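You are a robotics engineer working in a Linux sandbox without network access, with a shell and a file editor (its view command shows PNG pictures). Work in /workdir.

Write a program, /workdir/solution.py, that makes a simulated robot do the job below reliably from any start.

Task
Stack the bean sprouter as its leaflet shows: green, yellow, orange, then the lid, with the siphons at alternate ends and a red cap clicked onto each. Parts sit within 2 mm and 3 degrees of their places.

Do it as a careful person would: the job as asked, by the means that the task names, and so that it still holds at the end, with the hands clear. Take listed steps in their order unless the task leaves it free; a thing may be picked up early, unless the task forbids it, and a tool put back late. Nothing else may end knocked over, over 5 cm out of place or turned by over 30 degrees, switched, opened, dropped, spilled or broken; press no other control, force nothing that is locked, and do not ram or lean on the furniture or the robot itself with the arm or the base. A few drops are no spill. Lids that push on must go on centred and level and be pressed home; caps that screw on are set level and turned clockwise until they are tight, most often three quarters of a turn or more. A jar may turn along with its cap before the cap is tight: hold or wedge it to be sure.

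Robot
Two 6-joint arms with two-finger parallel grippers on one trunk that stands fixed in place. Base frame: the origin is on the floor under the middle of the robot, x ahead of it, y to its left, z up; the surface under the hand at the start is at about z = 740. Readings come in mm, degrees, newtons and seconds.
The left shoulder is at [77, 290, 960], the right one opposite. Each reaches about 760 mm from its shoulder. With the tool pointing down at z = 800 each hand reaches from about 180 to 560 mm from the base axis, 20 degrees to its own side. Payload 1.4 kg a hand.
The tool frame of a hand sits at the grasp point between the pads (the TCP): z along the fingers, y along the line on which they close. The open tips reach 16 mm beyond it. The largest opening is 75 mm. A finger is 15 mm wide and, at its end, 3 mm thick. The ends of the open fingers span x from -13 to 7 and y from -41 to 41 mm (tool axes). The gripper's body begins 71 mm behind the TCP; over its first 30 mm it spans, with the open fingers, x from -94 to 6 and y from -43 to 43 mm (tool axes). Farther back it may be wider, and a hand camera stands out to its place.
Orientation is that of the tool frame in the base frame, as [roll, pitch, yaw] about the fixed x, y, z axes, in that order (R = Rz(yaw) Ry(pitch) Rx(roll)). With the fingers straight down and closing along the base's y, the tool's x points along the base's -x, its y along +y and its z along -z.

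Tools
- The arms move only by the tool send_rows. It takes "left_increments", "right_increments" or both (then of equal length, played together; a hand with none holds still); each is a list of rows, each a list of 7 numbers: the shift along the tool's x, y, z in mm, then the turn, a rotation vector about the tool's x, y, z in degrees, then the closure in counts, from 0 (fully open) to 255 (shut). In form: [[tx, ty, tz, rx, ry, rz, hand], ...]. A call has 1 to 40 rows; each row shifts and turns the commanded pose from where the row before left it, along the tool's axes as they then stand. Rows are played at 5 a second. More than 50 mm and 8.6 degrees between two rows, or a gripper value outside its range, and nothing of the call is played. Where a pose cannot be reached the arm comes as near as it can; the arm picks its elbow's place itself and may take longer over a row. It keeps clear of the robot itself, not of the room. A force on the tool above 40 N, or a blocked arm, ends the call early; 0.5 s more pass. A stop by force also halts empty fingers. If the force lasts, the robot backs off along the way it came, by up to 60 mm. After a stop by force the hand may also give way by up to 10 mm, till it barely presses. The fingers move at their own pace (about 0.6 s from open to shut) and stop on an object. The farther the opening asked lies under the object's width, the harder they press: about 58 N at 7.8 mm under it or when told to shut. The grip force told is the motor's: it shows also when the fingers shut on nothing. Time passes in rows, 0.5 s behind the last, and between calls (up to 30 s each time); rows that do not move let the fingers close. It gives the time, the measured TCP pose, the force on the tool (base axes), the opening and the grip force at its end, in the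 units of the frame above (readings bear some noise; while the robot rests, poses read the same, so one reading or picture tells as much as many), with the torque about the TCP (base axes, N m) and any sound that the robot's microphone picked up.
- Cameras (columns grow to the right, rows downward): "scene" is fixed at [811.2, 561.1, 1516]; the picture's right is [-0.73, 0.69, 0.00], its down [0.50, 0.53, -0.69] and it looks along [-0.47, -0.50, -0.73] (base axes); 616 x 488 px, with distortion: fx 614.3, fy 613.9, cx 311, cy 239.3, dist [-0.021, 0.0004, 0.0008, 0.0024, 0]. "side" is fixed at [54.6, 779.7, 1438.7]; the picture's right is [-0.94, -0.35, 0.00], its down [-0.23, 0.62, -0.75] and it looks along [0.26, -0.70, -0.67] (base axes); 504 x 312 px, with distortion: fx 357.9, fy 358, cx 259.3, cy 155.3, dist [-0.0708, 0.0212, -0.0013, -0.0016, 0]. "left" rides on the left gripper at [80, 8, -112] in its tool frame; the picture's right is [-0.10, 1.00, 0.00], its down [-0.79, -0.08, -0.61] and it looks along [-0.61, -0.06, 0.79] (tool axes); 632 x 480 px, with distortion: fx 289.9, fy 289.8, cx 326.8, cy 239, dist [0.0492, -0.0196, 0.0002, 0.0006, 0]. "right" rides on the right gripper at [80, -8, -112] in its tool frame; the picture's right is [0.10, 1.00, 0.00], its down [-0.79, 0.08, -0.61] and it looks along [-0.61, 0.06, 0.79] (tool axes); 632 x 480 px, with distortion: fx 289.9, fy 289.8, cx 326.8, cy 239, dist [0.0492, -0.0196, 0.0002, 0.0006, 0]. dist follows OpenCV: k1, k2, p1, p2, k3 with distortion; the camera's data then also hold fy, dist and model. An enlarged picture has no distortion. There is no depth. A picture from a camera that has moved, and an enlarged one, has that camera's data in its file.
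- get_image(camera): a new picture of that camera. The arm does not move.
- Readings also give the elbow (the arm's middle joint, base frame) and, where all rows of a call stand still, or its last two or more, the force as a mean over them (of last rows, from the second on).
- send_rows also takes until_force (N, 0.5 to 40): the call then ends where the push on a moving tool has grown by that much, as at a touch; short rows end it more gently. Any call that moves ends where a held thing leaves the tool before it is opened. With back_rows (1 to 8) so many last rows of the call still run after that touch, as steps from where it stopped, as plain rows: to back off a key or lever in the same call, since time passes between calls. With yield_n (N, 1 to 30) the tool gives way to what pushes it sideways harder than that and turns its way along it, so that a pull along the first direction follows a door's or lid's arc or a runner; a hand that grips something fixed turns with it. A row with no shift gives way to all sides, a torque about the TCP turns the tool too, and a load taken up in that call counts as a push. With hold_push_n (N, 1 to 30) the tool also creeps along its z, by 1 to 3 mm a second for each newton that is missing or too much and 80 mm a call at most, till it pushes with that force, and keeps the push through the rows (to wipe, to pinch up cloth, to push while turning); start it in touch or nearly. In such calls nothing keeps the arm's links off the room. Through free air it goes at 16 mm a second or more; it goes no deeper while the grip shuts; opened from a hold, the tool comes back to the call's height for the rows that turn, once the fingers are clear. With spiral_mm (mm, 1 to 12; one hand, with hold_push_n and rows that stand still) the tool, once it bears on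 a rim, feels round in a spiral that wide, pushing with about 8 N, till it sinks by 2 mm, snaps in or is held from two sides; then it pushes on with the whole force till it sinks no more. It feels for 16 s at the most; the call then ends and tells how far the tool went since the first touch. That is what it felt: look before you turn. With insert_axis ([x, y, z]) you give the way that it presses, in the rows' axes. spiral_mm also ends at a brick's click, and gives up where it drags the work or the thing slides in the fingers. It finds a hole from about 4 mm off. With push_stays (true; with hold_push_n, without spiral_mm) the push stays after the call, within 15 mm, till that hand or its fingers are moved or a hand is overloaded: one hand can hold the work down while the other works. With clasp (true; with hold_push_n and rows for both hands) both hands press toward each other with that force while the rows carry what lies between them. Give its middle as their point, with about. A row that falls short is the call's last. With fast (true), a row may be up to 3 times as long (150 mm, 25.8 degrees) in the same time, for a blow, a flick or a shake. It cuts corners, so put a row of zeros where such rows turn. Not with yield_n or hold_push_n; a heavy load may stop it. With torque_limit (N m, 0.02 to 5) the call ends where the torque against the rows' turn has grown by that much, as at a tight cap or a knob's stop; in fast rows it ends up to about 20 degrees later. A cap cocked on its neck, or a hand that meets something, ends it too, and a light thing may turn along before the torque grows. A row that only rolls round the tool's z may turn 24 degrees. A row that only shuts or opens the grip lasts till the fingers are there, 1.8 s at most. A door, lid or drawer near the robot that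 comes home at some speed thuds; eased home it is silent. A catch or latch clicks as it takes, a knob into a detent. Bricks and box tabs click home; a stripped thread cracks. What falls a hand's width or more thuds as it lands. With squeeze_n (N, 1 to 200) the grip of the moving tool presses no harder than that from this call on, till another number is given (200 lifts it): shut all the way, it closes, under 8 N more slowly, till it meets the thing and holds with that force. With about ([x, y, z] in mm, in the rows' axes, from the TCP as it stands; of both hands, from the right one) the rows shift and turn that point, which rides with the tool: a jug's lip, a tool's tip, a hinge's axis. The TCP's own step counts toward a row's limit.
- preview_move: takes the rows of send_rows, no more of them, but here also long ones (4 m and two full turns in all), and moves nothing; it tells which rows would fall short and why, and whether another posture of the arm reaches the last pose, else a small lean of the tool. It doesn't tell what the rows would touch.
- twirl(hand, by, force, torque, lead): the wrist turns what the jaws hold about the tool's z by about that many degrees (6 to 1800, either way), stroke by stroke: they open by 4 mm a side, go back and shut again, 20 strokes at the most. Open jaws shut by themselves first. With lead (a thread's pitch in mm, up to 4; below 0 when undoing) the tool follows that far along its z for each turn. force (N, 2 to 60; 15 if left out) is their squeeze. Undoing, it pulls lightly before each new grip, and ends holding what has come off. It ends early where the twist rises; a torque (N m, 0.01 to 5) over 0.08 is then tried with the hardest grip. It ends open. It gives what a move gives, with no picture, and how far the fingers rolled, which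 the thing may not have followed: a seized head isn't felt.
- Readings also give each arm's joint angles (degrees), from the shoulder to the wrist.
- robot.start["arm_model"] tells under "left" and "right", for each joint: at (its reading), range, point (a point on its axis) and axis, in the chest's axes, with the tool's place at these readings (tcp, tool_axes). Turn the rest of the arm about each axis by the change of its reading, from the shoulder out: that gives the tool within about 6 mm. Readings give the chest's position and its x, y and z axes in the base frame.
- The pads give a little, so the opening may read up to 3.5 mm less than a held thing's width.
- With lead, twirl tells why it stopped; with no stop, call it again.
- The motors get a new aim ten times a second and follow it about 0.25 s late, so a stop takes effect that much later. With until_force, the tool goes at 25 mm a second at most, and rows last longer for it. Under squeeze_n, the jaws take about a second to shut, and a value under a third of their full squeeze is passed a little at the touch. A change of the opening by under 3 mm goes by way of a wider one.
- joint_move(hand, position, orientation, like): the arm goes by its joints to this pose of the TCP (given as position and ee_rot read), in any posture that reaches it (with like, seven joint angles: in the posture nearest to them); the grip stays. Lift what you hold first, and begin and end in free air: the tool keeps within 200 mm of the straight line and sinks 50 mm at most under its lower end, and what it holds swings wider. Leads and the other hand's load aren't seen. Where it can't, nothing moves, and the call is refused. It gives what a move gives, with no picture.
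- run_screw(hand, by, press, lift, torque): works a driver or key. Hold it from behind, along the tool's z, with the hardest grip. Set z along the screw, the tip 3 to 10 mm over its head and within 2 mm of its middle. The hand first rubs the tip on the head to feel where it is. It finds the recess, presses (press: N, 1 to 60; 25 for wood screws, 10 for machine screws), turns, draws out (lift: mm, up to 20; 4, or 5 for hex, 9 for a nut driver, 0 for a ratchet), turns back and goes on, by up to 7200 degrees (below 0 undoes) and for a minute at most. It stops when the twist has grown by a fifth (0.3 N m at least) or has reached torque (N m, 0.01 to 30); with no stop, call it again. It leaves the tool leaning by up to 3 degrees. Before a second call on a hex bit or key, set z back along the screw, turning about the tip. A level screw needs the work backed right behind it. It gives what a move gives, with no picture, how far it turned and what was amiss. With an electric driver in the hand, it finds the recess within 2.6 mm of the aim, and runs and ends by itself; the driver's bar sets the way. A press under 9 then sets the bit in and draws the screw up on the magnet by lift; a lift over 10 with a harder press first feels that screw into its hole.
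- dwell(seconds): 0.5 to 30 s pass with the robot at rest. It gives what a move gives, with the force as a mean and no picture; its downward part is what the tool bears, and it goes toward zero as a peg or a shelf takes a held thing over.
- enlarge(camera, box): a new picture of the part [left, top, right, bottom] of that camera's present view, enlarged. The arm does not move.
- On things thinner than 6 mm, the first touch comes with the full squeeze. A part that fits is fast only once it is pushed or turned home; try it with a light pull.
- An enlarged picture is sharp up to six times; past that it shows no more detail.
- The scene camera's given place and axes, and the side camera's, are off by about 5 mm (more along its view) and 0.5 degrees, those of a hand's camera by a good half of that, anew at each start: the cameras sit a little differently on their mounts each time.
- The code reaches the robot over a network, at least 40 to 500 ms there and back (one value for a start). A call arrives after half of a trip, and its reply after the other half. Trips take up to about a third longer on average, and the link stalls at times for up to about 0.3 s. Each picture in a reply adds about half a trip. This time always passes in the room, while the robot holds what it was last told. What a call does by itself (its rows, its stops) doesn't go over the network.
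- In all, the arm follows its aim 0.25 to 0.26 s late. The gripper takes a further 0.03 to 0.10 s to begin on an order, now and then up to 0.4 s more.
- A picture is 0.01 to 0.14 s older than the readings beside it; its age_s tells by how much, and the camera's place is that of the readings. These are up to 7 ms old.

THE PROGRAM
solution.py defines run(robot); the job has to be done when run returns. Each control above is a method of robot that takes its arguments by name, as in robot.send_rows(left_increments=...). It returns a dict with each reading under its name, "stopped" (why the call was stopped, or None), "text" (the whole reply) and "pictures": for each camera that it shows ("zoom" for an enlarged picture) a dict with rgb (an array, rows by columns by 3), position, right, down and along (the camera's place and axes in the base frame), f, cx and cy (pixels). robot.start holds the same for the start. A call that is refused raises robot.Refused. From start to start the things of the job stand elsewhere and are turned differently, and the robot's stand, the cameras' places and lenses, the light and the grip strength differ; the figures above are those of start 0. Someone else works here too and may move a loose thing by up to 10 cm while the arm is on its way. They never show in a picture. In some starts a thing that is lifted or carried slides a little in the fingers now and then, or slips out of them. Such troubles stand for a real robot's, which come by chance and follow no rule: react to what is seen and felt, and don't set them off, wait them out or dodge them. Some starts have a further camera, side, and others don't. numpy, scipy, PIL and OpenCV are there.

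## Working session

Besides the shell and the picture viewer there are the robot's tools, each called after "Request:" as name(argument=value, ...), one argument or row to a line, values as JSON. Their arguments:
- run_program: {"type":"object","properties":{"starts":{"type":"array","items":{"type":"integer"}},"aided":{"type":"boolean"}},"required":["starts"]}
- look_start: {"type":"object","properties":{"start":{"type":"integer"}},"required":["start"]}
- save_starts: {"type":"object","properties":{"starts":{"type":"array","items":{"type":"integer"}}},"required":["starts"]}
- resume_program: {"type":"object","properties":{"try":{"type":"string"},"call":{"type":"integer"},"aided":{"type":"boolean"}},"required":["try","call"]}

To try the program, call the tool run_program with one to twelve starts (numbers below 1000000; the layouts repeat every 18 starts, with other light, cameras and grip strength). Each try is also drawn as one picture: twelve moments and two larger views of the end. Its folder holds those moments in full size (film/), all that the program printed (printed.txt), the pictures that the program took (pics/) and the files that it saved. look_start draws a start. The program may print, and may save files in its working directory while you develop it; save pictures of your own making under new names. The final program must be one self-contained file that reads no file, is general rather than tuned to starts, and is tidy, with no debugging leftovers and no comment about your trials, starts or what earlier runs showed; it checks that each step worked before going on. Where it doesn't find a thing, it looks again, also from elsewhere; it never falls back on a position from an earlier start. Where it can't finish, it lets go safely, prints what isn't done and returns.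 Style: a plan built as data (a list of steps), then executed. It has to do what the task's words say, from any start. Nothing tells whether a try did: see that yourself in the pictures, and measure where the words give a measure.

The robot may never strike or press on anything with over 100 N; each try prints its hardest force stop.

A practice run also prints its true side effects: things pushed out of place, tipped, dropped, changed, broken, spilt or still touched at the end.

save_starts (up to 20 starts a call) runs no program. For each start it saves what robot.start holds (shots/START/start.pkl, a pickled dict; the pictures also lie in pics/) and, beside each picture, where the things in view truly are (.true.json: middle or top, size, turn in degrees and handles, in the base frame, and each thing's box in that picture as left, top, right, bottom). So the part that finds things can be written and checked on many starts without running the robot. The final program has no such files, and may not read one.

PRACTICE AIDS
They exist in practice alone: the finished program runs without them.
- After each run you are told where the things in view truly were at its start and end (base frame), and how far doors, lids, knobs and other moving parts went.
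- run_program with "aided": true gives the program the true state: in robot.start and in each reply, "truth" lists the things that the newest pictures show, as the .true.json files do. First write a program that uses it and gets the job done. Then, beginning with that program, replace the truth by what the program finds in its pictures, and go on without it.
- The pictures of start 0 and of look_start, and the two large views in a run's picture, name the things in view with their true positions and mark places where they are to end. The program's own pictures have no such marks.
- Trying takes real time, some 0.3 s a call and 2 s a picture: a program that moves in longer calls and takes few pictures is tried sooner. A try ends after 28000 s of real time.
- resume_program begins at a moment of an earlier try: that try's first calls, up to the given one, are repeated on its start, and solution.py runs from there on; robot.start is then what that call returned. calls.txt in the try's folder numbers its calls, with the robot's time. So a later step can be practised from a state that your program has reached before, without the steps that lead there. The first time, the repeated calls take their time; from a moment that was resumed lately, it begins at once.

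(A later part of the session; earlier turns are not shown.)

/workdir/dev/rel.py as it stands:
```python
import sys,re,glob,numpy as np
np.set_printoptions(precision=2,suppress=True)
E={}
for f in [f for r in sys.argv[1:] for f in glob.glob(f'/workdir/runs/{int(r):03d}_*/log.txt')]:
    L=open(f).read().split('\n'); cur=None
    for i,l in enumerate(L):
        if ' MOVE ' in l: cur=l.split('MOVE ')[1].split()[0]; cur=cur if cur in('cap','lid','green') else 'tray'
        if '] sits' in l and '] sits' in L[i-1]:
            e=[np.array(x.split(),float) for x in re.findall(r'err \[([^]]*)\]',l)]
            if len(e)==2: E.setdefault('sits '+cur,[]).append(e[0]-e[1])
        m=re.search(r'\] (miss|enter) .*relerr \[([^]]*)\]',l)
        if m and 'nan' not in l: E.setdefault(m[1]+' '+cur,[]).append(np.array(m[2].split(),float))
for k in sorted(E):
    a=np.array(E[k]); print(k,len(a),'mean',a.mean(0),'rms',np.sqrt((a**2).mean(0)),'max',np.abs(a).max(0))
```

Request:
run_program(
  starts=[15,16,17,12,11,10],
  aided=true,
)

```text
start 15: the program ran to its end; ended at 435 s after 445 calls; force stops 0; side effects: none; picture: runs/025_start15/film.png
truly, at the start (base frame, mm): sprouter drip dish middle [452.0, 57.0, 763.0], turned 1.0 degrees; green seed tray middle [307.0, 257.0, 762.0], turned -97.0 degrees; yellow seed tray middle [512.0, -161.0, 762.0], turned -120.0 degrees; orange seed tray middle [472.0, 301.0, 762.0], turned 108.0 degrees; sprouter lid middle [314.0, -252.0, 756.0], turned 81.0 degrees; siphon cap middle [307.0, 27.0, 750.0], turned -160.0 degrees; siphon cap middle [289.0, 87.0, 750.0], turned -161.0 degrees; siphon cap middle [333.0, -43.0, 750.0], turned -3.0 degrees; cone disc middle [354.0, -425.0, 771.0], turned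 -90.0 degrees; cone disc middle [264.0, -425.0, 771.0], turned -90.0 degrees; red sealing ring middle [454.0, -420.0, 761.0], turned -90.0 degrees; cone disc middle [354.0, -520.0, 771.0], turned -90.0 degrees; cone disc middle [264.0, -520.0, 771.0], turned -90.0 degrees; drum hood middle [454.0, -520.0, 777.0], turned -90.0 degrees; drying board middle [364.0, -520.0, 760.0], turned -90.0 degrees; sprouter leaflet middle [716.0, 71.0, 873.0], turned -91.0 degrees
truly, at the end (base frame, mm): sprouter drip dish middle [452.0, 57.0, 763.0], turned 1.0 degrees; green seed tray middle [452.0, 57.0, 800.0], turned -179.0 degrees; yellow seed tray middle [452.0, 57.0, 836.0], turned 1.0 degrees; orange seed tray middle [452.0, 57.0, 872.0], turned -179.0 degrees; sprouter lid middle [451.0, 58.0, 902.0], turned 1.0 degrees; siphon cap middle [410.0, 57.0, 873.0], turned -86.0 degrees; sprouter leaflet middle [716.0, 71.0, 873.0], turned -91.0 degrees
cap onto orange: cap 1 not seen where expected
The sprouter is stacked.

start 16: the program ran to its end; ended at 377 s after 423 calls; force stops 0; side effects: none; picture: runs/025_start16/film.png
truly, at the start (base frame, mm): sprouter drip dish middle [385.0, 158.0, 763.0], turned -2.0 degrees; green seed tray middle [251.0, 314.0, 762.0], turned -87.0 degrees; yellow seed tray middle [459.0, -17.0, 762.0], turned 99.0 degrees; orange seed tray middle [507.0, 369.0, 762.0], turned 91.0 degrees; sprouter lid middle [258.0, -40.0, 756.0], turned -86.0 degrees; siphon cap middle [276.0, 99.0, 750.0], turned -22.0 degrees; siphon cap middle [207.0, 120.0, 750.0], turned -8.0 degrees; siphon cap middle [282.0, 180.0, 750.0], turned -170.0 degrees; cone disc middle [264.0, -325.0, 771.0], turned -90.0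 degrees; cone disc middle [354.0, -325.0, 771.0], turned -90.0 degrees; sprouter leaflet middle [659.0, 38.0, 873.0], turned -93.0 degrees; red sealing ring middle [454.0, -320.0, 761.0], turned -90.0 degrees; cone disc middle [264.0, -420.0, 771.0], turned -90.0 degrees; cone disc middle [354.0, -420.0, 771.0], turned -90.0 degrees
truly, at the end (base frame, mm): sprouter drip dish middle [385.0, 158.0, 763.0], turned -2.0 degrees; green seed tray middle [386.0, 157.0, 800.0], turned -2.0 degrees; yellow seed tray middle [386.0, 157.0, 836.0], turned 178.0 degrees; orange seed tray middle [386.0, 158.0, 872.0], turned -2.0 degrees; sprouter lid middle [385.0, 157.0, 902.0], turned -2.0 degrees; siphon cap middle [428.0, 156.0, 801.0], turned -23.0 degrees; siphon cap middle [428.0, 156.0, 873.0], turned -54.0 degrees; siphon cap middle [344.0, 158.0, 837.0], turned -66.0 degrees; sprouter leaflet middle [659.0, 38.0, 873.0], turned -93.0 degrees
cap onto orange: the left hand fell short
The sprouter is stacked.

start 17: the program ran to its end; ended at 678 s after 609 calls; force stops 0; side effects: none; picture: runs/025_start17/film.png
truly, at the start (base frame, mm): sprouter drip dish middle [384.0, -4.0, 763.0], turned -63.0 degrees; green seed tray middle [289.0, 234.0, 762.0], turned 14.0 degrees; yellow seed tray middle [479.0, -204.0, 762.0], turned -90.0 degrees; orange seed tray middle [465.0, 296.0, 762.0], turned -101.0 degrees; sprouter lid middle [319.0, -210.0, 756.0], turned 116.0 degrees; siphon cap middle [253.0, 107.0, 750.0], turned -93.0 degrees; siphon cap middle [195.0, 48.0, 750.0], turned 104.0 degrees; siphon cap middle [205.0, -5.0, 750.0], turned 34.0 degrees; cone disc middle [354.0, -425.0, 771.0], turned -90.0 degrees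; cone disc middle [264.0, -425.0, 771.0], turned -90.0 degrees; red sealing ring middle [454.0, -420.0, 761.0], turned -90.0 degrees; cone disc middle [354.0, -520.0, 771.0], turned -90.0 degrees; cone disc middle [264.0, -520.0, 771.0], turned -90.0 degrees; drying board middle [364.0, -520.0, 760.0], turned -90.0 degrees; drum hood middle [454.0, -520.0, 777.0], turned -90.0 degrees; drum base middle [454.0, -620.0, 793.0], turned -90.0 degrees
truly, at the end (base frame, mm): sprouter drip dish middle [384.0, -4.0, 763.0], turned -63.0 degrees; green seed tray middle [383.0, -4.0, 800.0], turned -63.0 degrees; yellow seed tray middle [383.0, -3.0, 836.0], turned 117.0 degrees; orange seed tray middle [382.0, -3.0, 872.0], turned -63.0 degrees; sprouter lid middle [381.0, -3.0, 902.0], turned 117.0 degrees; siphon cap middle [402.0, -41.0, 801.0], turned -112.0 degrees; siphon cap middle [401.0, -41.0, 873.0], turned -170.0 degrees; sprouter leaflet middle [678.0, 9.0, 873.0], turned -91.0 degrees; cone disc middle [354.0, -425.0, 771.0], turned -90.0 degrees; red sealing ring middle [454.0, -420.0, 761.0], turned -90.0 degrees; cone disc middle [264.0, -425.0, 771.0], turned -90.0 degrees
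The sprouter is stacked.

start 12: the program ran to its end; ended at 471 s after 470 calls; force stops 0; side effects: none; picture: runs/025_start12/film.png
truly, at the start (base frame, mm): sprouter drip dish middle [515.0, 235.0, 763.0], turned -93.0 degrees; green seed tray middle [323.0, 369.0, 762.0], turned 48.0 degrees; yellow seed tray middle [535.0, -12.0, 762.0], turned 83.0 degrees; orange seed tray middle [515.0, 413.0, 762.0], turned 98.0 degrees; sprouter lid middle [350.0, -135.0, 756.0], turned 117.0 degrees; siphon cap middle [417.0, 247.0, 750.0], turned -96.0 degrees; siphon cap middle [529.0, 128.0, 750.0], turned -67.0 degrees; siphon cap middle [286.0, 122.0, 750.0], turned 157.0 degrees; cone disc middle [314.0, -325.0, 771.0], turned -90.0 degrees; cone disc middle [404.0, -325.0, 771.0], turned -90.0 degrees; red sealing ring middle [504.0, -320.0, 761.0], turned -90.0 degrees; cone disc middle [314.0, -420.0, 771.0], turned -90.0 degrees; cone disc middle [404.0, -420.0, 771.0], turned -90.0 degrees; drying board middle [414.0, -420.0, 760.0], turned -90.0 degrees
truly, at the end (base frame, mm): sprouter drip dish middle [515.0, 235.0, 763.0], turned -93.0 degrees; green seed tray middle [515.0, 235.0, 800.0], turned -93.0 degrees; yellow seed tray middle [515.0, 235.0, 836.0], turned 87.0 degrees; orange seed tray middle [515.0, 235.0, 872.0], turned -93.0 degrees; sprouter lid middle [514.0, 234.0, 902.0], turned 87.0 degrees; siphon cap middle [517.0, 277.0, 837.0], turned -69.0 degrees; siphon cap middle [513.0, 193.0, 873.0], turned -146.0 degrees; sprouter leaflet middle [748.0, 178.0, 873.0], turned -83.0 degrees
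cap onto green: cap 3 not seen where expected
The sprouter is stacked.

start 11: the program ran to its end; ended at 691 s after 558 calls; force stops 0; side effects: none; picture: runs/025_start11/film.png
truly, at the start (base frame, mm): sprouter drip dish middle [549.0, 211.0, 763.0], turned 63.0 degrees; green seed tray middle [419.0, 474.0, 762.0], turned 15.0 degrees; yellow seed tray middle [614.0, -81.0, 762.0], turned -161.0 degrees; orange seed tray middle [661.0, 430.0, 762.0], turned -179.0 degrees; sprouter lid middle [423.0, -85.0, 756.0], turned -118.0 degrees; siphon cap middle [395.0, 242.0, 750.0], turned 94.0 degrees; siphon cap middle [469.0, 69.0, 750.0], turned -60.0 degrees; siphon cap middle [430.0, 164.0, 750.0], turned -159.0 degrees; cone disc middle [414.0, -275.0, 771.0], turned -90.0 degrees; cone disc middle [504.0, -275.0, 771.0], turned -90.0 degrees; cone disc middle [414.0, -370.0, 771.0], turned -90.0 degrees; cone disc middle [504.0, -370.0, 771.0], turned -90.0 degrees; red sealing ring middle [604.0, -270.0, 761.0], turned -90.0 degrees
truly, at the end (base frame, mm): sprouter drip dish middle [510.0, 202.0, 763.0], turned 45.0 degrees; green seed tray middle [510.0, 201.0, 800.0], turned 45.0 degrees; yellow seed tray middle [511.0, 201.0, 836.0], turned -135.0 degrees; orange seed tray middle [511.0, 201.0, 872.0], turned 45.0 degrees; sprouter lid middle [423.0, -85.0, 756.0], turned -118.0 degrees; siphon cap middle [481.0, 171.0, 837.0], turned 48.0 degrees; siphon cap middle [447.0, 145.0, 750.0], turned -63.0 degrees; sprouter leaflet middle [826.0, 116.0, 873.0], turned -92.0 degrees; cone disc middle [414.0, -275.0, 771.0], turned -90.0 degrees; cone disc middle [504.0, -275.0, 771.0], turned -90.0 degrees
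cap onto yellow: cap 3 not seen where expected
cap onto orange: no grasp brings cap 3 nearer to its place
cap onto orange: no grasp brings cap 3 nearer to its place
cap onto orange: no grasp brings cap 3 nearer to its place
cap onto orange: no grasp brings cap 3 nearer to its place
cap onto orange: no grasp brings cap 3 nearer to its place
cap onto orange: no grasp brings cap 3 nearer to its place
cap onto orange: no grasp brings cap 3 nearer to its place
cap onto orange: no grasp brings cap 3 nearer to its place
cap onto orange: no grasp brings cap 3 nearer to its place
cap onto orange: no grasp brings cap 3 nearer to its place
cap onto orange: no grasp brings cap 3 nearer to its place
cap onto orange: no grasp brings cap 3 nearer to its place
cap onto orange: no grasp brings cap 3 nearer to its place
cap onto orange: no grasp brings cap 3 nearer to its place
Giving up: too many attempts
Not done: cap onto orange
Not done: lid onto orange

start 10: the program ran to its end; ended at 423 s after 453 calls; force stops 0; side effects: none; picture: runs/025_start10/film.png
truly, at the start (base frame, mm): sprouter drip dish middle [427.0, 63.0, 763.0], turned 180.0 degrees; green seed tray middle [334.0, 262.0, 762.0], turned 79.0 degrees; yellow seed tray middle [525.0, -178.0, 762.0], turned -71.0 degrees; orange seed tray middle [529.0, 297.0, 762.0], turned -156.0 degrees; sprouter lid middle [327.0, -147.0, 756.0], turned -66.0 degrees; siphon cap middle [453.0, 156.0, 750.0], turned -48.0 degrees; siphon cap middle [313.0, 33.0, 750.0], turned -14.0 degrees; siphon cap middle [256.0, -1.0, 750.0], turned 45.0 degrees; cone disc middle [314.0, -375.0, 771.0], turned -90.0 degrees; cone disc middle [404.0, -375.0, 771.0], turned -90.0 degrees; red sealing ring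 middle [504.0, -370.0, 761.0], turned -90.0 degrees; cone disc middle [314.0, -470.0, 771.0], turned -90.0 degrees; cone disc middle [404.0, -470.0, 771.0], turned -90.0 degrees; drying board middle [414.0, -470.0, 760.0], turned -90.0 degrees; drum hood middle [504.0, -470.0, 777.0], turned -90.0 degrees
truly, at the end (base frame, mm): sprouter drip dish middle [427.0, 63.0, 763.0], turned 180.0 degrees; green seed tray middle [427.0, 64.0, 800.0], turned 180.0 degrees; yellow seed tray middle [427.0, 64.0, 836.0], turned 0.0 degrees; orange seed tray middle [427.0, 63.0, 872.0], turned 180.0 degrees; sprouter lid middle [428.0, 63.0, 902.0], turned 0.0 degrees; siphon cap middle [385.0, 64.0, 801.0], turned -77.0 degrees; siphon cap middle [385.0, 63.0, 873.0], turned 137.0 degrees; siphon cap middle [469.0, 63.0, 837.0], turned -15.0 degrees; sprouter leaflet middle [761.0, 72.0, 873.0], turned -83.0 degrees; cone disc middle [404.0, -375.0, 771.0], turned -90.0 degrees; red sealing ring middle [504.0, -370.0, 761.0], turned -90.0 degrees; cone disc middle [314.0, -375.0, 771.0], turned -90.0 degrees
cap onto yellow: cap 1 has left the fingers
The sprouter is stacked.
```

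```bash
cd /workdir; W=330 dev/sm 25_11 25_17 25_16 | grep -v "no grasp"; dev/lg 25_11 | grep sits | cut -c1-150 | sed -n '2p;4p'; dev/lg 25_17 | grep sits | sed -n '2~2p'; python3 dev/rel.py 25
```

```text
== 25_11
17 missing {'orange'} 23 missing {'orange'} 27 missing {'orange'} 
102 MOVE green left cost 1 lean 0 (1.3 0.1) (-0.8 0) E[-0.4 -0.5 1.1] S[0.6 1.1 0.2] S[0.5 0.1 0.2] 
147 MOVE cap 1 left cost 2.7 lean 10 (-0.2 -1) (0.1 -0.3) E[-0.4 0.1 7.7] S[0.5 0.6 0.3] S[0.5 0.1 0.1] 
206 MOVE yellow left cost 5.9 lean 40 (0.3 1.9) (0.1 0.3) E[-0.6 1 0.7] (1 -0.5) E[0.3 1 0.9] (1.3 -1.6) (0.1 -0.6) E[-0.2 1.1 1.2] (0.6 -0.9) E[0 1 0.8] S[0.7 0.3 0.3] S[0.6 0 0.1] 
302 MOVE cap 3 left cost 2.7 lean 10 
312 PRINT cap onto yellow: cap 3 not seen where expected 324 missing {'cap 3'} 
324 MOVE cap 2 left cost 3.2 lean 10 (0.4 -0.5) E[0.9 0.1 9.6] S[0.6 0 0.1] S[0.6 0 0.1] 382 cap rests [(0 -171 [0.92 0 0 0]) (90 -88 [0.6 0 0 0]) (90 -89 [0.59 0 0 0]) (90 -89 [0.58 0 0 0])] true [447 145 750] -63 tilt 0 err [13 -2.3 -1.8] 
383 MOVE orange left cost 6.6 lean 30 
423 MOVE orange left cost 2.8 lean 20 (1.9 -6.3) (-1 -0.7) (-1.2 0.5) (-1.1 1) (-1.2 0.1) E[-0.2 -0.2 4.1] (-0.4 -1.1) (-0.7 0.3) E[-0.2 0 1.9] S[0.1 0.4 0.9] S[0.4 0 0.1] 
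556 PRINT Giving up: too many attempts 
558 PRINT Not done: cap onto orange 
558 PRINT Not done: lid onto orange 

== 25_17
109 MOVE green left cost 0.7 lean 0 (-2.6 -0.4) (0.4 -1.1) (-0.1 -0.5) E[-1.5 -0.1 1.2] (0.8 -0.5) E[-0.3 -0.6 1.3] S[1.3 0.6 0.7] S[1.8 0 0.5] 
178 MOVE green right cost 0.8 lean 0 (0.7 0.3) (0.3 -0.5) E[0.2 0.1 1.4] S[0.2 1.2 0.5] S[0.2 0.2 0.1] 
225 MOVE cap 3 right cost 1.8 lean 0 (-1.3 1.2) (0.4 0.3) E[0.1 0.3 8] S[0.8 0.8 0.3] S[0.8 0.1 0.1] 
285 MOVE yellow right cost 6.2 lean 10 (0 0.1) E[0.6 0.5 0.3] (0.4 -0.4) (0 -0.2) E[-0.1 -0.2 0.5] S[0.4 0.4 0.1] S[0.4 0.1 0] 
349 MOVE cap 2 right cost 2.8 lean 20 (0.6 0.5) (-0.8 -0.4) (-0.4 0) E[-0.6 0 9.2] S[0.4 0.3 0.1] S[0.3 0 0.1] 
422 MOVE orange left cost 1.1 lean 10 (1 -0.4) (-0.8 1.4) (0.9 -0.4) (-0.9 0.6) (-0.2 0) E[-0.5 0.4 0.3] S[0.3 0.9 0.2] S[0.6 0.1 0.1] 
492 MOVE cap 1 right cost 4.8 lean 20 (-1.7 0.3) (0.6 0.1) E[0.1 0.5 6.8] S[0.3 0.3 0.1] S[0.3 0.1 0.1] 
554 MOVE lid right cost 1.2 lean 10 (1.3 1.2) (0.3 0.4) E[0.7 0.2 1.3] S[0.8 1.2 0.2] S[0.9 0.2 0.1] 
609 PRINT The sprouter is stacked. 

== 25_16
20 MOVE green left cost 0.6 lean 0 (-0.8 -0.4) (0.5 0.2) E[0.2 0.3 0.8] S[0.3 0.8 0.2] S[0.4 0.1 0.1] 
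68 MOVE cap 2 left cost 6.9 lean 20 97 cap rests [(0 154 [1 0 0.95 0]) (180 -98 [0.6 0 0.5 0])] true [358 55 750] -169 tilt 0 err [4.3 2.3 1.6] 
99 MOVE cap 1 left cost 1.7 lean 0 (-0.4 -0.4) E[0.2 -0.8 8] S[0.3 0.6 0.1] S[0.4 0.1 0.1] 
149 MOVE yellow left cost 1.1 lean 10 (-0.9 -1) (-0.6 -0.6) (0 0) E[-0.2 -0.1 0.4] S[0.4 0.4 0.1] S[0.4 0.1 0.1] 
205 MOVE cap 2 left cost 1.8 lean 10 (-0.2 0) E[-0.4 0 8.2] S[0.3 0.2 0.2] S[0.3 0 0.2] 
255 MOVE orange left cost 0.8 lean 0 (0.7 -0.4) (0.2 0.3) E[0.5 0.5 0.2] S[0.7 0.2 0.1] S[0.7 0 0] 
306 MOVE cap 3 left cost 3.8 lean 10 
318 PRINT cap onto orange: the left hand fell short 
323 MOVE cap 3 left cost 4.5 lean 10 (-0.1 0.3) E[0 0.8 7.4] S[0.6 0.2 0] S[0.6 0 0] 
375 MOVE lid left cost 1 lean 10 (0.5 -0.1) E[0.5 0 1] S[0.7 1.1 0.3] S[0.5 0.1 0.1] 
423 PRINT The sprouter is stacked. 

144 sits green [0.5 0.1 0.2] [0.2 -0.2] true [549 211 800] 63 tilt 0 err [13.3 -5.7 -0.3] true [549 211 763] 63 tilt 0 err [13.1 -5.5 -0.4]
203 sits green [0.5 0.1 0.1] [0.2 0] true [549 211 800] 63 tilt 0 err [13.7 -6.5 -0.4] true [549 211 763] 63 tilt 0 err [13.5 -6.5 -0.5]
175 sits green [1.8 0 0.5] [-0.9 1.7] true [384 -4 800] -63 tilt 0 err [-1.4 2.3 -0.3] true [384 -4 763] -63 tilt 0 err [-0.5 0.6 -0.3]
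222 sits green [0.2 0.2 0.1] [-0.2 -0.3] true [384 -5 800] -64 tilt 0 err [-1.7 0.2 -0.2] true [384 -4 763] -63 tilt 0 err [-1.5 -0.5 -0.4]
282 sits green [0.8 0.1 0.1] [-0.1 -0.9] true [384 -5 800] -63 tilt 0 err [-2 0.1 -0.1] true [384 -4 763] -63 tilt 0 err [-2 0.1 -0.2]
346 sits yellow [0.4 0.1 0] [0.2 0.3] true [383 -4 836] 117 tilt 0 err [-0.7 -1.3 0.4] true [383 -4 800] -63 tilt 0 err [-0.9 -1.6 0.3]
419 sits yellow [0.3 0 0.1] [-0.1 0.3] true [383 -3 836] 117 tilt 0 err [-1.7 -2.9 0.3] true [383 -4 800] -63 tilt 0 err [-1.6 -2.2 0.3]
489 sits orange [0.6 0.1 0.1] [0.2 0.4] true [383 -3 872] -63 tilt 0 err [-1.1 -3.1 0.5] true [383 -3 836] 117 tilt 0 err [-1.3 -3.5 0.4]
551 sits orange [0.3 0.1 0.1] [-0.1 0.2] true [383 -3 872] -63 tilt 0 err [-1.6 -3.5 0.5] true [383 -3 836] 117 tilt 0 err [-1.6 -3.7 0.4]
604 sits lid [0.9 0.2 0.1] [0.2 0.8] true [381 -3 902] 117 tilt 0 err [-0.6 -3.2 0.8] true [382 -3 872] -63 tilt 0 err [-1.7 -4.1 0.6]
enter cap 17 mean [-0.25  0.01  0.29] rms [0.63 0.79 0.66] max [1.4 1.8 1. ]
enter green 8 mean [-0.2   0.06  1.11] rms [0.58 0.36 1.13] max [1.1 0.7 1.4]
enter lid 5 mean [0.36 0.12 1.1 ] rms [0.43 0.55 1.11] max [0.7 0.9 1.3]
enter tray 20 mean [0.   0.08 0.7 ] rms [0.55 0.48 1.11] max [0.9 0.9 4.1]
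miss cap 27 mean [-0.26 -0.09  0.71] rms [0.48 0.48 0.81] max [1.1 1.6 1.3]
miss green 17 mean [-0.21  0.14  0.86] rms [0.56 0.4  0.94] max [1.1 1.1 1.7]
miss lid 8 mean [ 0.21 -0.11  0.82] rms [0.61 0.47 0.95] max [1.1 1.  1.9]
miss tray 42 mean [-0.01  0.04  0.85] rms [0.53 0.75 1.55] max [1.9 3.2 5.7]
sits cap 17 mean [0.07 0.06 0.05] rms [0.42 0.44 0.09] max [0.8 0.7 0.2]
sits green 7 mean [0.01 0.33 0.11] rms [0.46 0.7  0.13] max [0.9 1.7 0.2]
sits lid 5 mean [0.56 0.26 0.16] rms [0.93 0.77 0.17] max [1.3 1.  0.2]
sits tray 12 mean [0.28 0.11 0.03] rms [0.52 0.42 0.05] max [0.9 0.8 0.1]
```

```bash
cd /workdir; wc -l dev/src/*.py; cat dev/src/00_head.py dev/src/10_geometry.py
```

```text
   73 dev/src/00_head.py
   91 dev/src/10_geometry.py
  345 dev/src/20_vision.py
  174 dev/src/30_arm.py
  219 dev/src/40_belief.py
  264 dev/src/50_eyes.py
  176 dev/src/60_motion.py
  157 dev/src/70_planner.py
  336 dev/src/80_job.py
   81 dev/src/90_dev.py
 1916 total
"""Stacks the bean sprouter: three trays with their siphon caps, then the lid.

Lengths are in mm and angles in degrees; poses are 4 x 4 matrices.  A part's
frame lies in the middle of its underside, with x toward the siphon.
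"""
import copy
import itertools
import math
from collections import namedtuple

import cv2
import numpy as np
from numpy.linalg import norm
from scipy import ndimage
from scipy.spatial.distance import cdist
from scipy.spatial.transform import Rotation

HANDS = ("left", "right")
TRAYS = ("green", "yellow", "orange")
CAPS = ("cap 1", "cap 2", "cap 3")
PARTS = TRAYS + ("dish", "lid") + CAPS

TABLE = 740.0
HALF = np.array([75.0, 55.0])
WALL = 3.0
ROUNDING = 0.25
LID_GLOW = 0.45
FOOT = 8.0
FOOT_INSET = 5.2
DISH_FOOT = 4.0
TOP = {"green": 44.0, "yellow": 44.0, "orange": 44.0, "dish": 46.0, "lid": 11.0, "cap": 21.0}
FLOOR = {"green": 11.0, "yellow": 11.0, "orange": 11.0, "dish": 8.0, "lid": 11.0}
HANDLE = np.array([25.0, 7.5, 32.0])
SIPHON = np.array([42.0, 0.0, 26.0])
SIPHON_PROFILE = ((3.95, 11.0), (3.95, 25.2), (3.2, 26.0))
CAP_RADIUS = 8.0
CAP_PROFILE = ((8.0, 0.0), (8.0, 18.5), (6.0, 21.0))
LEAFLET_WIDTH = 420.0
CELL = 4.0

OPEN = 75.0
WIDE = 22.0
LOOSE = 12.0
FINGER_OUTLINE = ((-38.7, 0, -30), (-7.9, 0, 16), (5.8, 0, 16), (5.8, 2.8, 16), (5.8, 7.5, -10.6), (5.8, 21.5, -44))
CAP_SEAT = 12.0
ENTRY = {"cap": SIPHON[2] - CAP_SEAT, **{kind: FOOT for kind in TRAYS + ("lid",)}}
HOVER = 36.0
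PROBES = 14
ATTEMPTS = 14

Step = namedtuple("Step", "part base")
PLAN = [
    Step("green", "dish"),
    Step("cap", "green"),
    Step("yellow", "green"),
    Step("cap", "yellow"),
    Step("orange", "yellow"),
    Step("cap", "orange"),
    Step("lid", "orange"),
]


class Trouble(Exception):
    """Something went otherwise than planned."""


def kind_of(name):
    return name.split()[0]


def other(hand):
    return HANDS[hand == "left"]


# ---------------------------------------------------------------- geometry

def pose(R=np.eye(3), p=(0, 0, 0)):
    T = np.eye(4)
    T[:3, :3], T[:3, 3] = R, p
    return T


def shift(x=0.0, y=0.0, z=0.0):
    return pose(p=(x, y, z))


def rotation(vector):
    return cv2.Rodrigues(np.radians(np.asarray(vector, float)))[0]


def rotvec(T):
    return Rotation.from_matrix(T[:3, :3]).as_rotvec(degrees=True)


def turn(x=0.0, y=0.0, z=0.0):
    return pose(rotation((x, y, z)))


def inv(T):
    return pose(T[:3, :3].T, -T[:3, :3].T @ T[:3, 3])


def apply(T, points):
    return np.asarray(points, float) @ T[:3, :3].T + T[:3, 3]


def from_vector(v):
    return pose(rotation(v[3:]), v[:3])


def to_vector(T):
    return np.concatenate([T[:3, 3], rotvec(T)])


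def level(x, y, z, yaw):
    return pose(rotation((0, 0, yaw)), (x, y, z))


def yaw_of(T):
    return math.degrees(math.atan2(T[1, 0], T[0, 0]))


def tilt_of(T):
    return math.degrees(math.acos(np.clip(T[2, 2], -1, 1)))


def wrap(angle, period=360.0):
    return (angle + period / 2) % period - period / 2


def unit(v):
    return v / (norm(v, axis=-1, keepdims=True) + 1e-12)


def adjoint(T):
    """Carries a small motion (mm, degrees) from the frame T to its parent."""
    A = np.zeros((6, 6))
    A[:3, :3] = A[3:, 3:] = T[:3, :3]
    A[:3, 3:] = np.radians(np.cross(T[:3, 3], T[:3, :3].T).T)
    return A


def spread(*sigmas):
    return np.diag(np.square(np.array(sigmas, float)))


def between(A, B, s):
    return pose(A[:3, :3] @ rotation(s * rotvec(inv(A) @ B)), (1 - s) * A[:3, 3] + s * B[:3, 3])


def hand_pose(position, yaw=0.0, lean=0.0):
    """Fingers down; the camera faces along yaw and the tips lean that way."""
    return level(*position, yaw) @ turn(y=180 - lean)


def ramp(value, low, high):
    return np.clip((value - low) / (high - low), 0, 1)


def straight(A, B, step):
    """Poses after A up to B, at most step mm and a few degrees apart."""
    count = math.ceil(max(norm(B[:3, 3] - A[:3, 3]) / step, norm(rotvec(inv(A) @ B)) / 5) - 1e-3)
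    return [between(A, B, (i + 1) / count) for i in range(count)]
```

```bash
cd /workdir; cat dev/src/70_planner.py
```

```text
# ----------------------------------------------------------------- planning

Grasps = namedtuple("Grasps", "poses widths dislikes")
Move = namedtuple("Move", "cost name hand grasp width base seat")


def grasps(kind):
    """Tool poses in a part's frame, the part's width between the fingers, and how much each is disliked."""
    if kind == "cap":
        holds = [((0, 0, 15), yaw, 2 * CAP_RADIUS, 0.0) for yaw in range(0, 360, 15)]
    elif kind == "lid":
        holds = [((0, 0, 24), way + 90 * ends, 2 * HANDLE[1 - ends], ends) for way in (0, 180) for ends in (0, 1)]
    else:
        x, y = HALF - WALL / 2
        holds = [hold for side, way, offset in itertools.product((-1, 1), (0, 180), (0, -22, 22))
                 for hold in (((offset, side * y, 29), way, WALL, abs(offset) / 25),
                              ((side * x, offset, 29), way + 90, WALL, 0.5 + 0.1 * side + abs(offset) / 25))]
    options = [(hand_pose(point, yaw, lean) @ shift(1.5, 0, -8), width, dislike + (lean / 22) ** 2)
               for point, yaw, width, dislike in holds for lean in range(-30, 41, 10)]
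    return Grasps(*map(np.array, zip(*options)))


class Planner:
    """Chooses the hand and the grasp, and a place to set a part down where one grasp won't do."""

    def __init__(self, world):
        self.world = world
        self.grasps = {step.part: grasps(step.part) for step in PLAN}
        self.failed = {hand: [] for hand in HANDS}
        self.ground = None

    def costs(self, poses, blocks, opening):
        """For each hand and tool pose, how tight it is there and above it for the joints and the fingers."""
        both = np.stack([poses, shift(z=HOVER) @ poses])
        near = [(B, half) for B, half in blocks if norm(B[:3, 3] - poses[:, :3, 3], axis=1).min() < norm(half) + 200]
        near += [(shift(z=TABLE - 106), np.array([2e3, 2e3, 100]))]
        costs = np.full((2, len(poses)), np.inf)
        for cost, hand in zip(costs, HANDS):
            margin = self.world.margin(hand, both).min(0)
            able = margin > 3
            if able.any():
                gaps = np.broadcast_to(opening, able.shape)[able]
                room = np.minimum(*(clearance(self.world.arms[hand].balls(T[able], gaps), near) for T in both))
                tight = 3 * ramp(margin[able], 25, 3) ** 3 + 3 * ramp(room, 14, 2) ** 2
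                reach = norm(poses[able, :2, 3] - self.world.arms[hand].base[:2], axis=1)
                cost[able] = np.where(room > 2, tight + reach / 1000, np.inf)
            for T in self.failed[hand]:
                alike = norm((poses - T)[:, :3, :3], axis=(1, 2)) < 0.5
                cost += (0.6 + 0.6 * alike) * (norm((poses - T)[:, :3, 3], axis=1) < 25)
        return costs

    def grasp_costs(self, kind, T, blocks, spare):
        return self.costs(T @ self.grasps[kind].poses, blocks, self.grasps[kind].widths + spare)

    def best(self, name, picking, placing, base, seat):
        poses, widths, dislikes = self.grasps[kind_of(name)]
        total = picking + placing + dislikes
        hand, grasp = np.unravel_index(np.argmin(total), total.shape)
        return Move(total[hand, grasp], name, HANDS[hand], poses[grasp], widths[grasp], base, seat)

    def direct(self, names, base, below, options):
        """The best move of one of the parts to one of the seats on a base at below, and what placing costs."""
        kind = kind_of(names[0])
        blocks = self.world.blocks(names)
        placings = [self.grasp_costs(kind, below @ seat, blocks, LOOSE) for seat in options]
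        moves = [self.best(name, picking, placing, base, seat)
                 for name, picking in zip(names, map(self.picking, names)) for seat, placing in zip(options, placings)]
        return min(moves, key=lambda move: move.cost), np.min(placings, 0)

    def picking(self, name):
        """What each grasp costs where the part is now; the hand's camera should see the part on the way in."""
        kind, T, blocks = kind_of(name), self.world.frame(name), self.world.blocks([name])
        cameras = (T @ self.grasps[kind].poses @ self.world.belief.mean["left camera"])[:, :3, 3]
        seen = in_sight(T[:3, 3] + (0, 0, 8), cameras, blocks, np.zeros((0, 4)))
        return self.grasp_costs(kind, T, blocks, WIDE) + 4 * ~seen

    def first_seat(self):
        """Which way round the first tray goes, so that all three are easiest to place."""
        def effort(seat):
            below, total = self.world.frame("dish"), 0.0
            for name, base in zip(TRAYS, ("dish",) + TRAYS):
                seat = seat if base == "dish" else seats(name, base)[0]
                total += min(self.direct([name], base, below, [seat])[0].cost, 9)
                below = below @ seat
            return total
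        return min(seats(TRAYS[0], "dish"), key=effort)

    def note_ground(self):
        """Where the parts stand, and between them, there is free table."""
        points = np.vstack([apply(self.world.frame(name), corners(kind_of(name))) for name in self.world.in_view()])
        self.ground = cv2.convexHull(points[:, :2].astype(np.float32))

    def free_places(self, name):
        """Level poses on the table where a part has room, the nearest first."""
        kind, T = kind_of(name), self.world.frame(name)
        steps, yaws = range(-450, 451, 25), (0,) if kind == "cap" else range(0, 360, 30)
        places = np.array([level(T[0, 3] + x, T[1, 3] + y, TABLE, yaw_of(T) + yaw)
                           for x, y in sorted(itertools.product(steps, steps), key=norm)
                           if cv2.pointPolygonTest(self.ground, (T[0, 3] + x, T[1, 3] + y), True) > 45 for yaw in yaws])
        blocks = self.world.blocks([name], solid=True) + [(shift(60, 0, TABLE), np.array([100, 500, 100]))]
        return places[clearance(place_balls(places, part_balls(kind)), blocks) > 10]

    def turn_cap(self, name):
        """A move that stands a fallen cap on the table, or else lays it so that the next one can."""
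        T, blocks, width = self.world.frame(name), self.world.blocks([name]), 2 * CAP_RADIUS
        middle, lying = apply(T, (0, 0, 11)), tilt_of(T) < 135
        places = self.free_places(name)[:, :3, 3] + (0, 0, 11)
        places = np.vstack([places[:10], places[10::1 + len(places) // 50]])
        yaws = np.arange(0, 360, 30)

        def holds(points, yaws, lean):
            poses = np.array([hand_pose(point, yaw, lean) @ shift(1, 0, -12) for point in points for yaw in yaws])
            return poses, self.costs(poses, blocks, width + WIDE) + norm(poses[:, :3, 3] - middle, axis=1) / 150

        turns, carries = [(40, -36), (-36, 40), (33, -35), (-28, 40)], [(0, 0), (20, 20), (-20, -20)]
        puts = {lean: holds(places, yaws, lean) for lean in set(itertools.chain(*turns, *carries))}
        raising = np.min([np.roll(puts[lean][1].min(0).reshape(len(places), -1), 6 * (lean > 0), 1) for lean, _ in turns], 0)
        moves = []
        for lean, final in turns + carries:
            picks, picking = holds([middle], math.degrees(math.atan2(T[1, 2], T[0, 2])) + yaws[::3 if lying else 1], lean)
            for pick, first in zip(picks, picking.T):
                ends = puts[final][0] @ inv(pick) @ T
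                x, y, z = ends[:, :3, 2].T
                later = raising[np.arange(len(ends)) // len(yaws), np.round(np.degrees(np.arctan2(y, x)) / 30).astype(int)]
                total = first[:, None] + puts[final][1] + 3 * abs(pick[:3, 1] @ T[:3, 2])
                total += np.select([z > 0.9, np.abs(z) < 0.4], [20 * (1 - z), 12 + later], 30 + later)
                hand, put = np.unravel_index(np.argmin(total), total.shape)
                moves.append(Move(total[hand, put], name, HANDS[hand], inv(T) @ pick, width, None, ends[put]))
        return min(moves, key=lambda move: move.cost)

    def plan(self, names, base, options):
        """The next move toward having one of the parts on its base; one that the stack would shut in goes first."""
        names = sorted(names, key=lambda name: self.world.beside(base, name))
        if self.world.beside(base, names[0]) < 90:
            names = names[:1]
        standing = [name for name in names if name not in CAPS or tilt_of(self.world.frame(name)) < 45]
        move = self.carry(standing, base, options) if standing else self.turn_cap(names[0])
        if math.isinf(move.cost):
            raise Trouble(f"no grasp brings {move.name} nearer to its place")
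        return move

    def carry(self, names, base, options):
        move, placing = self.direct(names, base, self.world.frame(base), options)
        if move.cost < 7:
            return move
        for name in names:
            kind, blocks, picking = kind_of(name), self.world.blocks([name]), self.picking(name)
            places = self.free_places(name)
            for T in list(places[:12]) + list(places[12::1 + 6 * (len(places) // 900)]):
                there = self.grasp_costs(kind, T, blocks, WIDE)
                first, second = self.best(name, picking, there, None, T), self.best(name, there, placing, base, None)
                cost = 3 + 0.7 * (first.cost + second.cost)
                if cost < move.cost:
                    move = first._replace(cost=cost)
        return move
```

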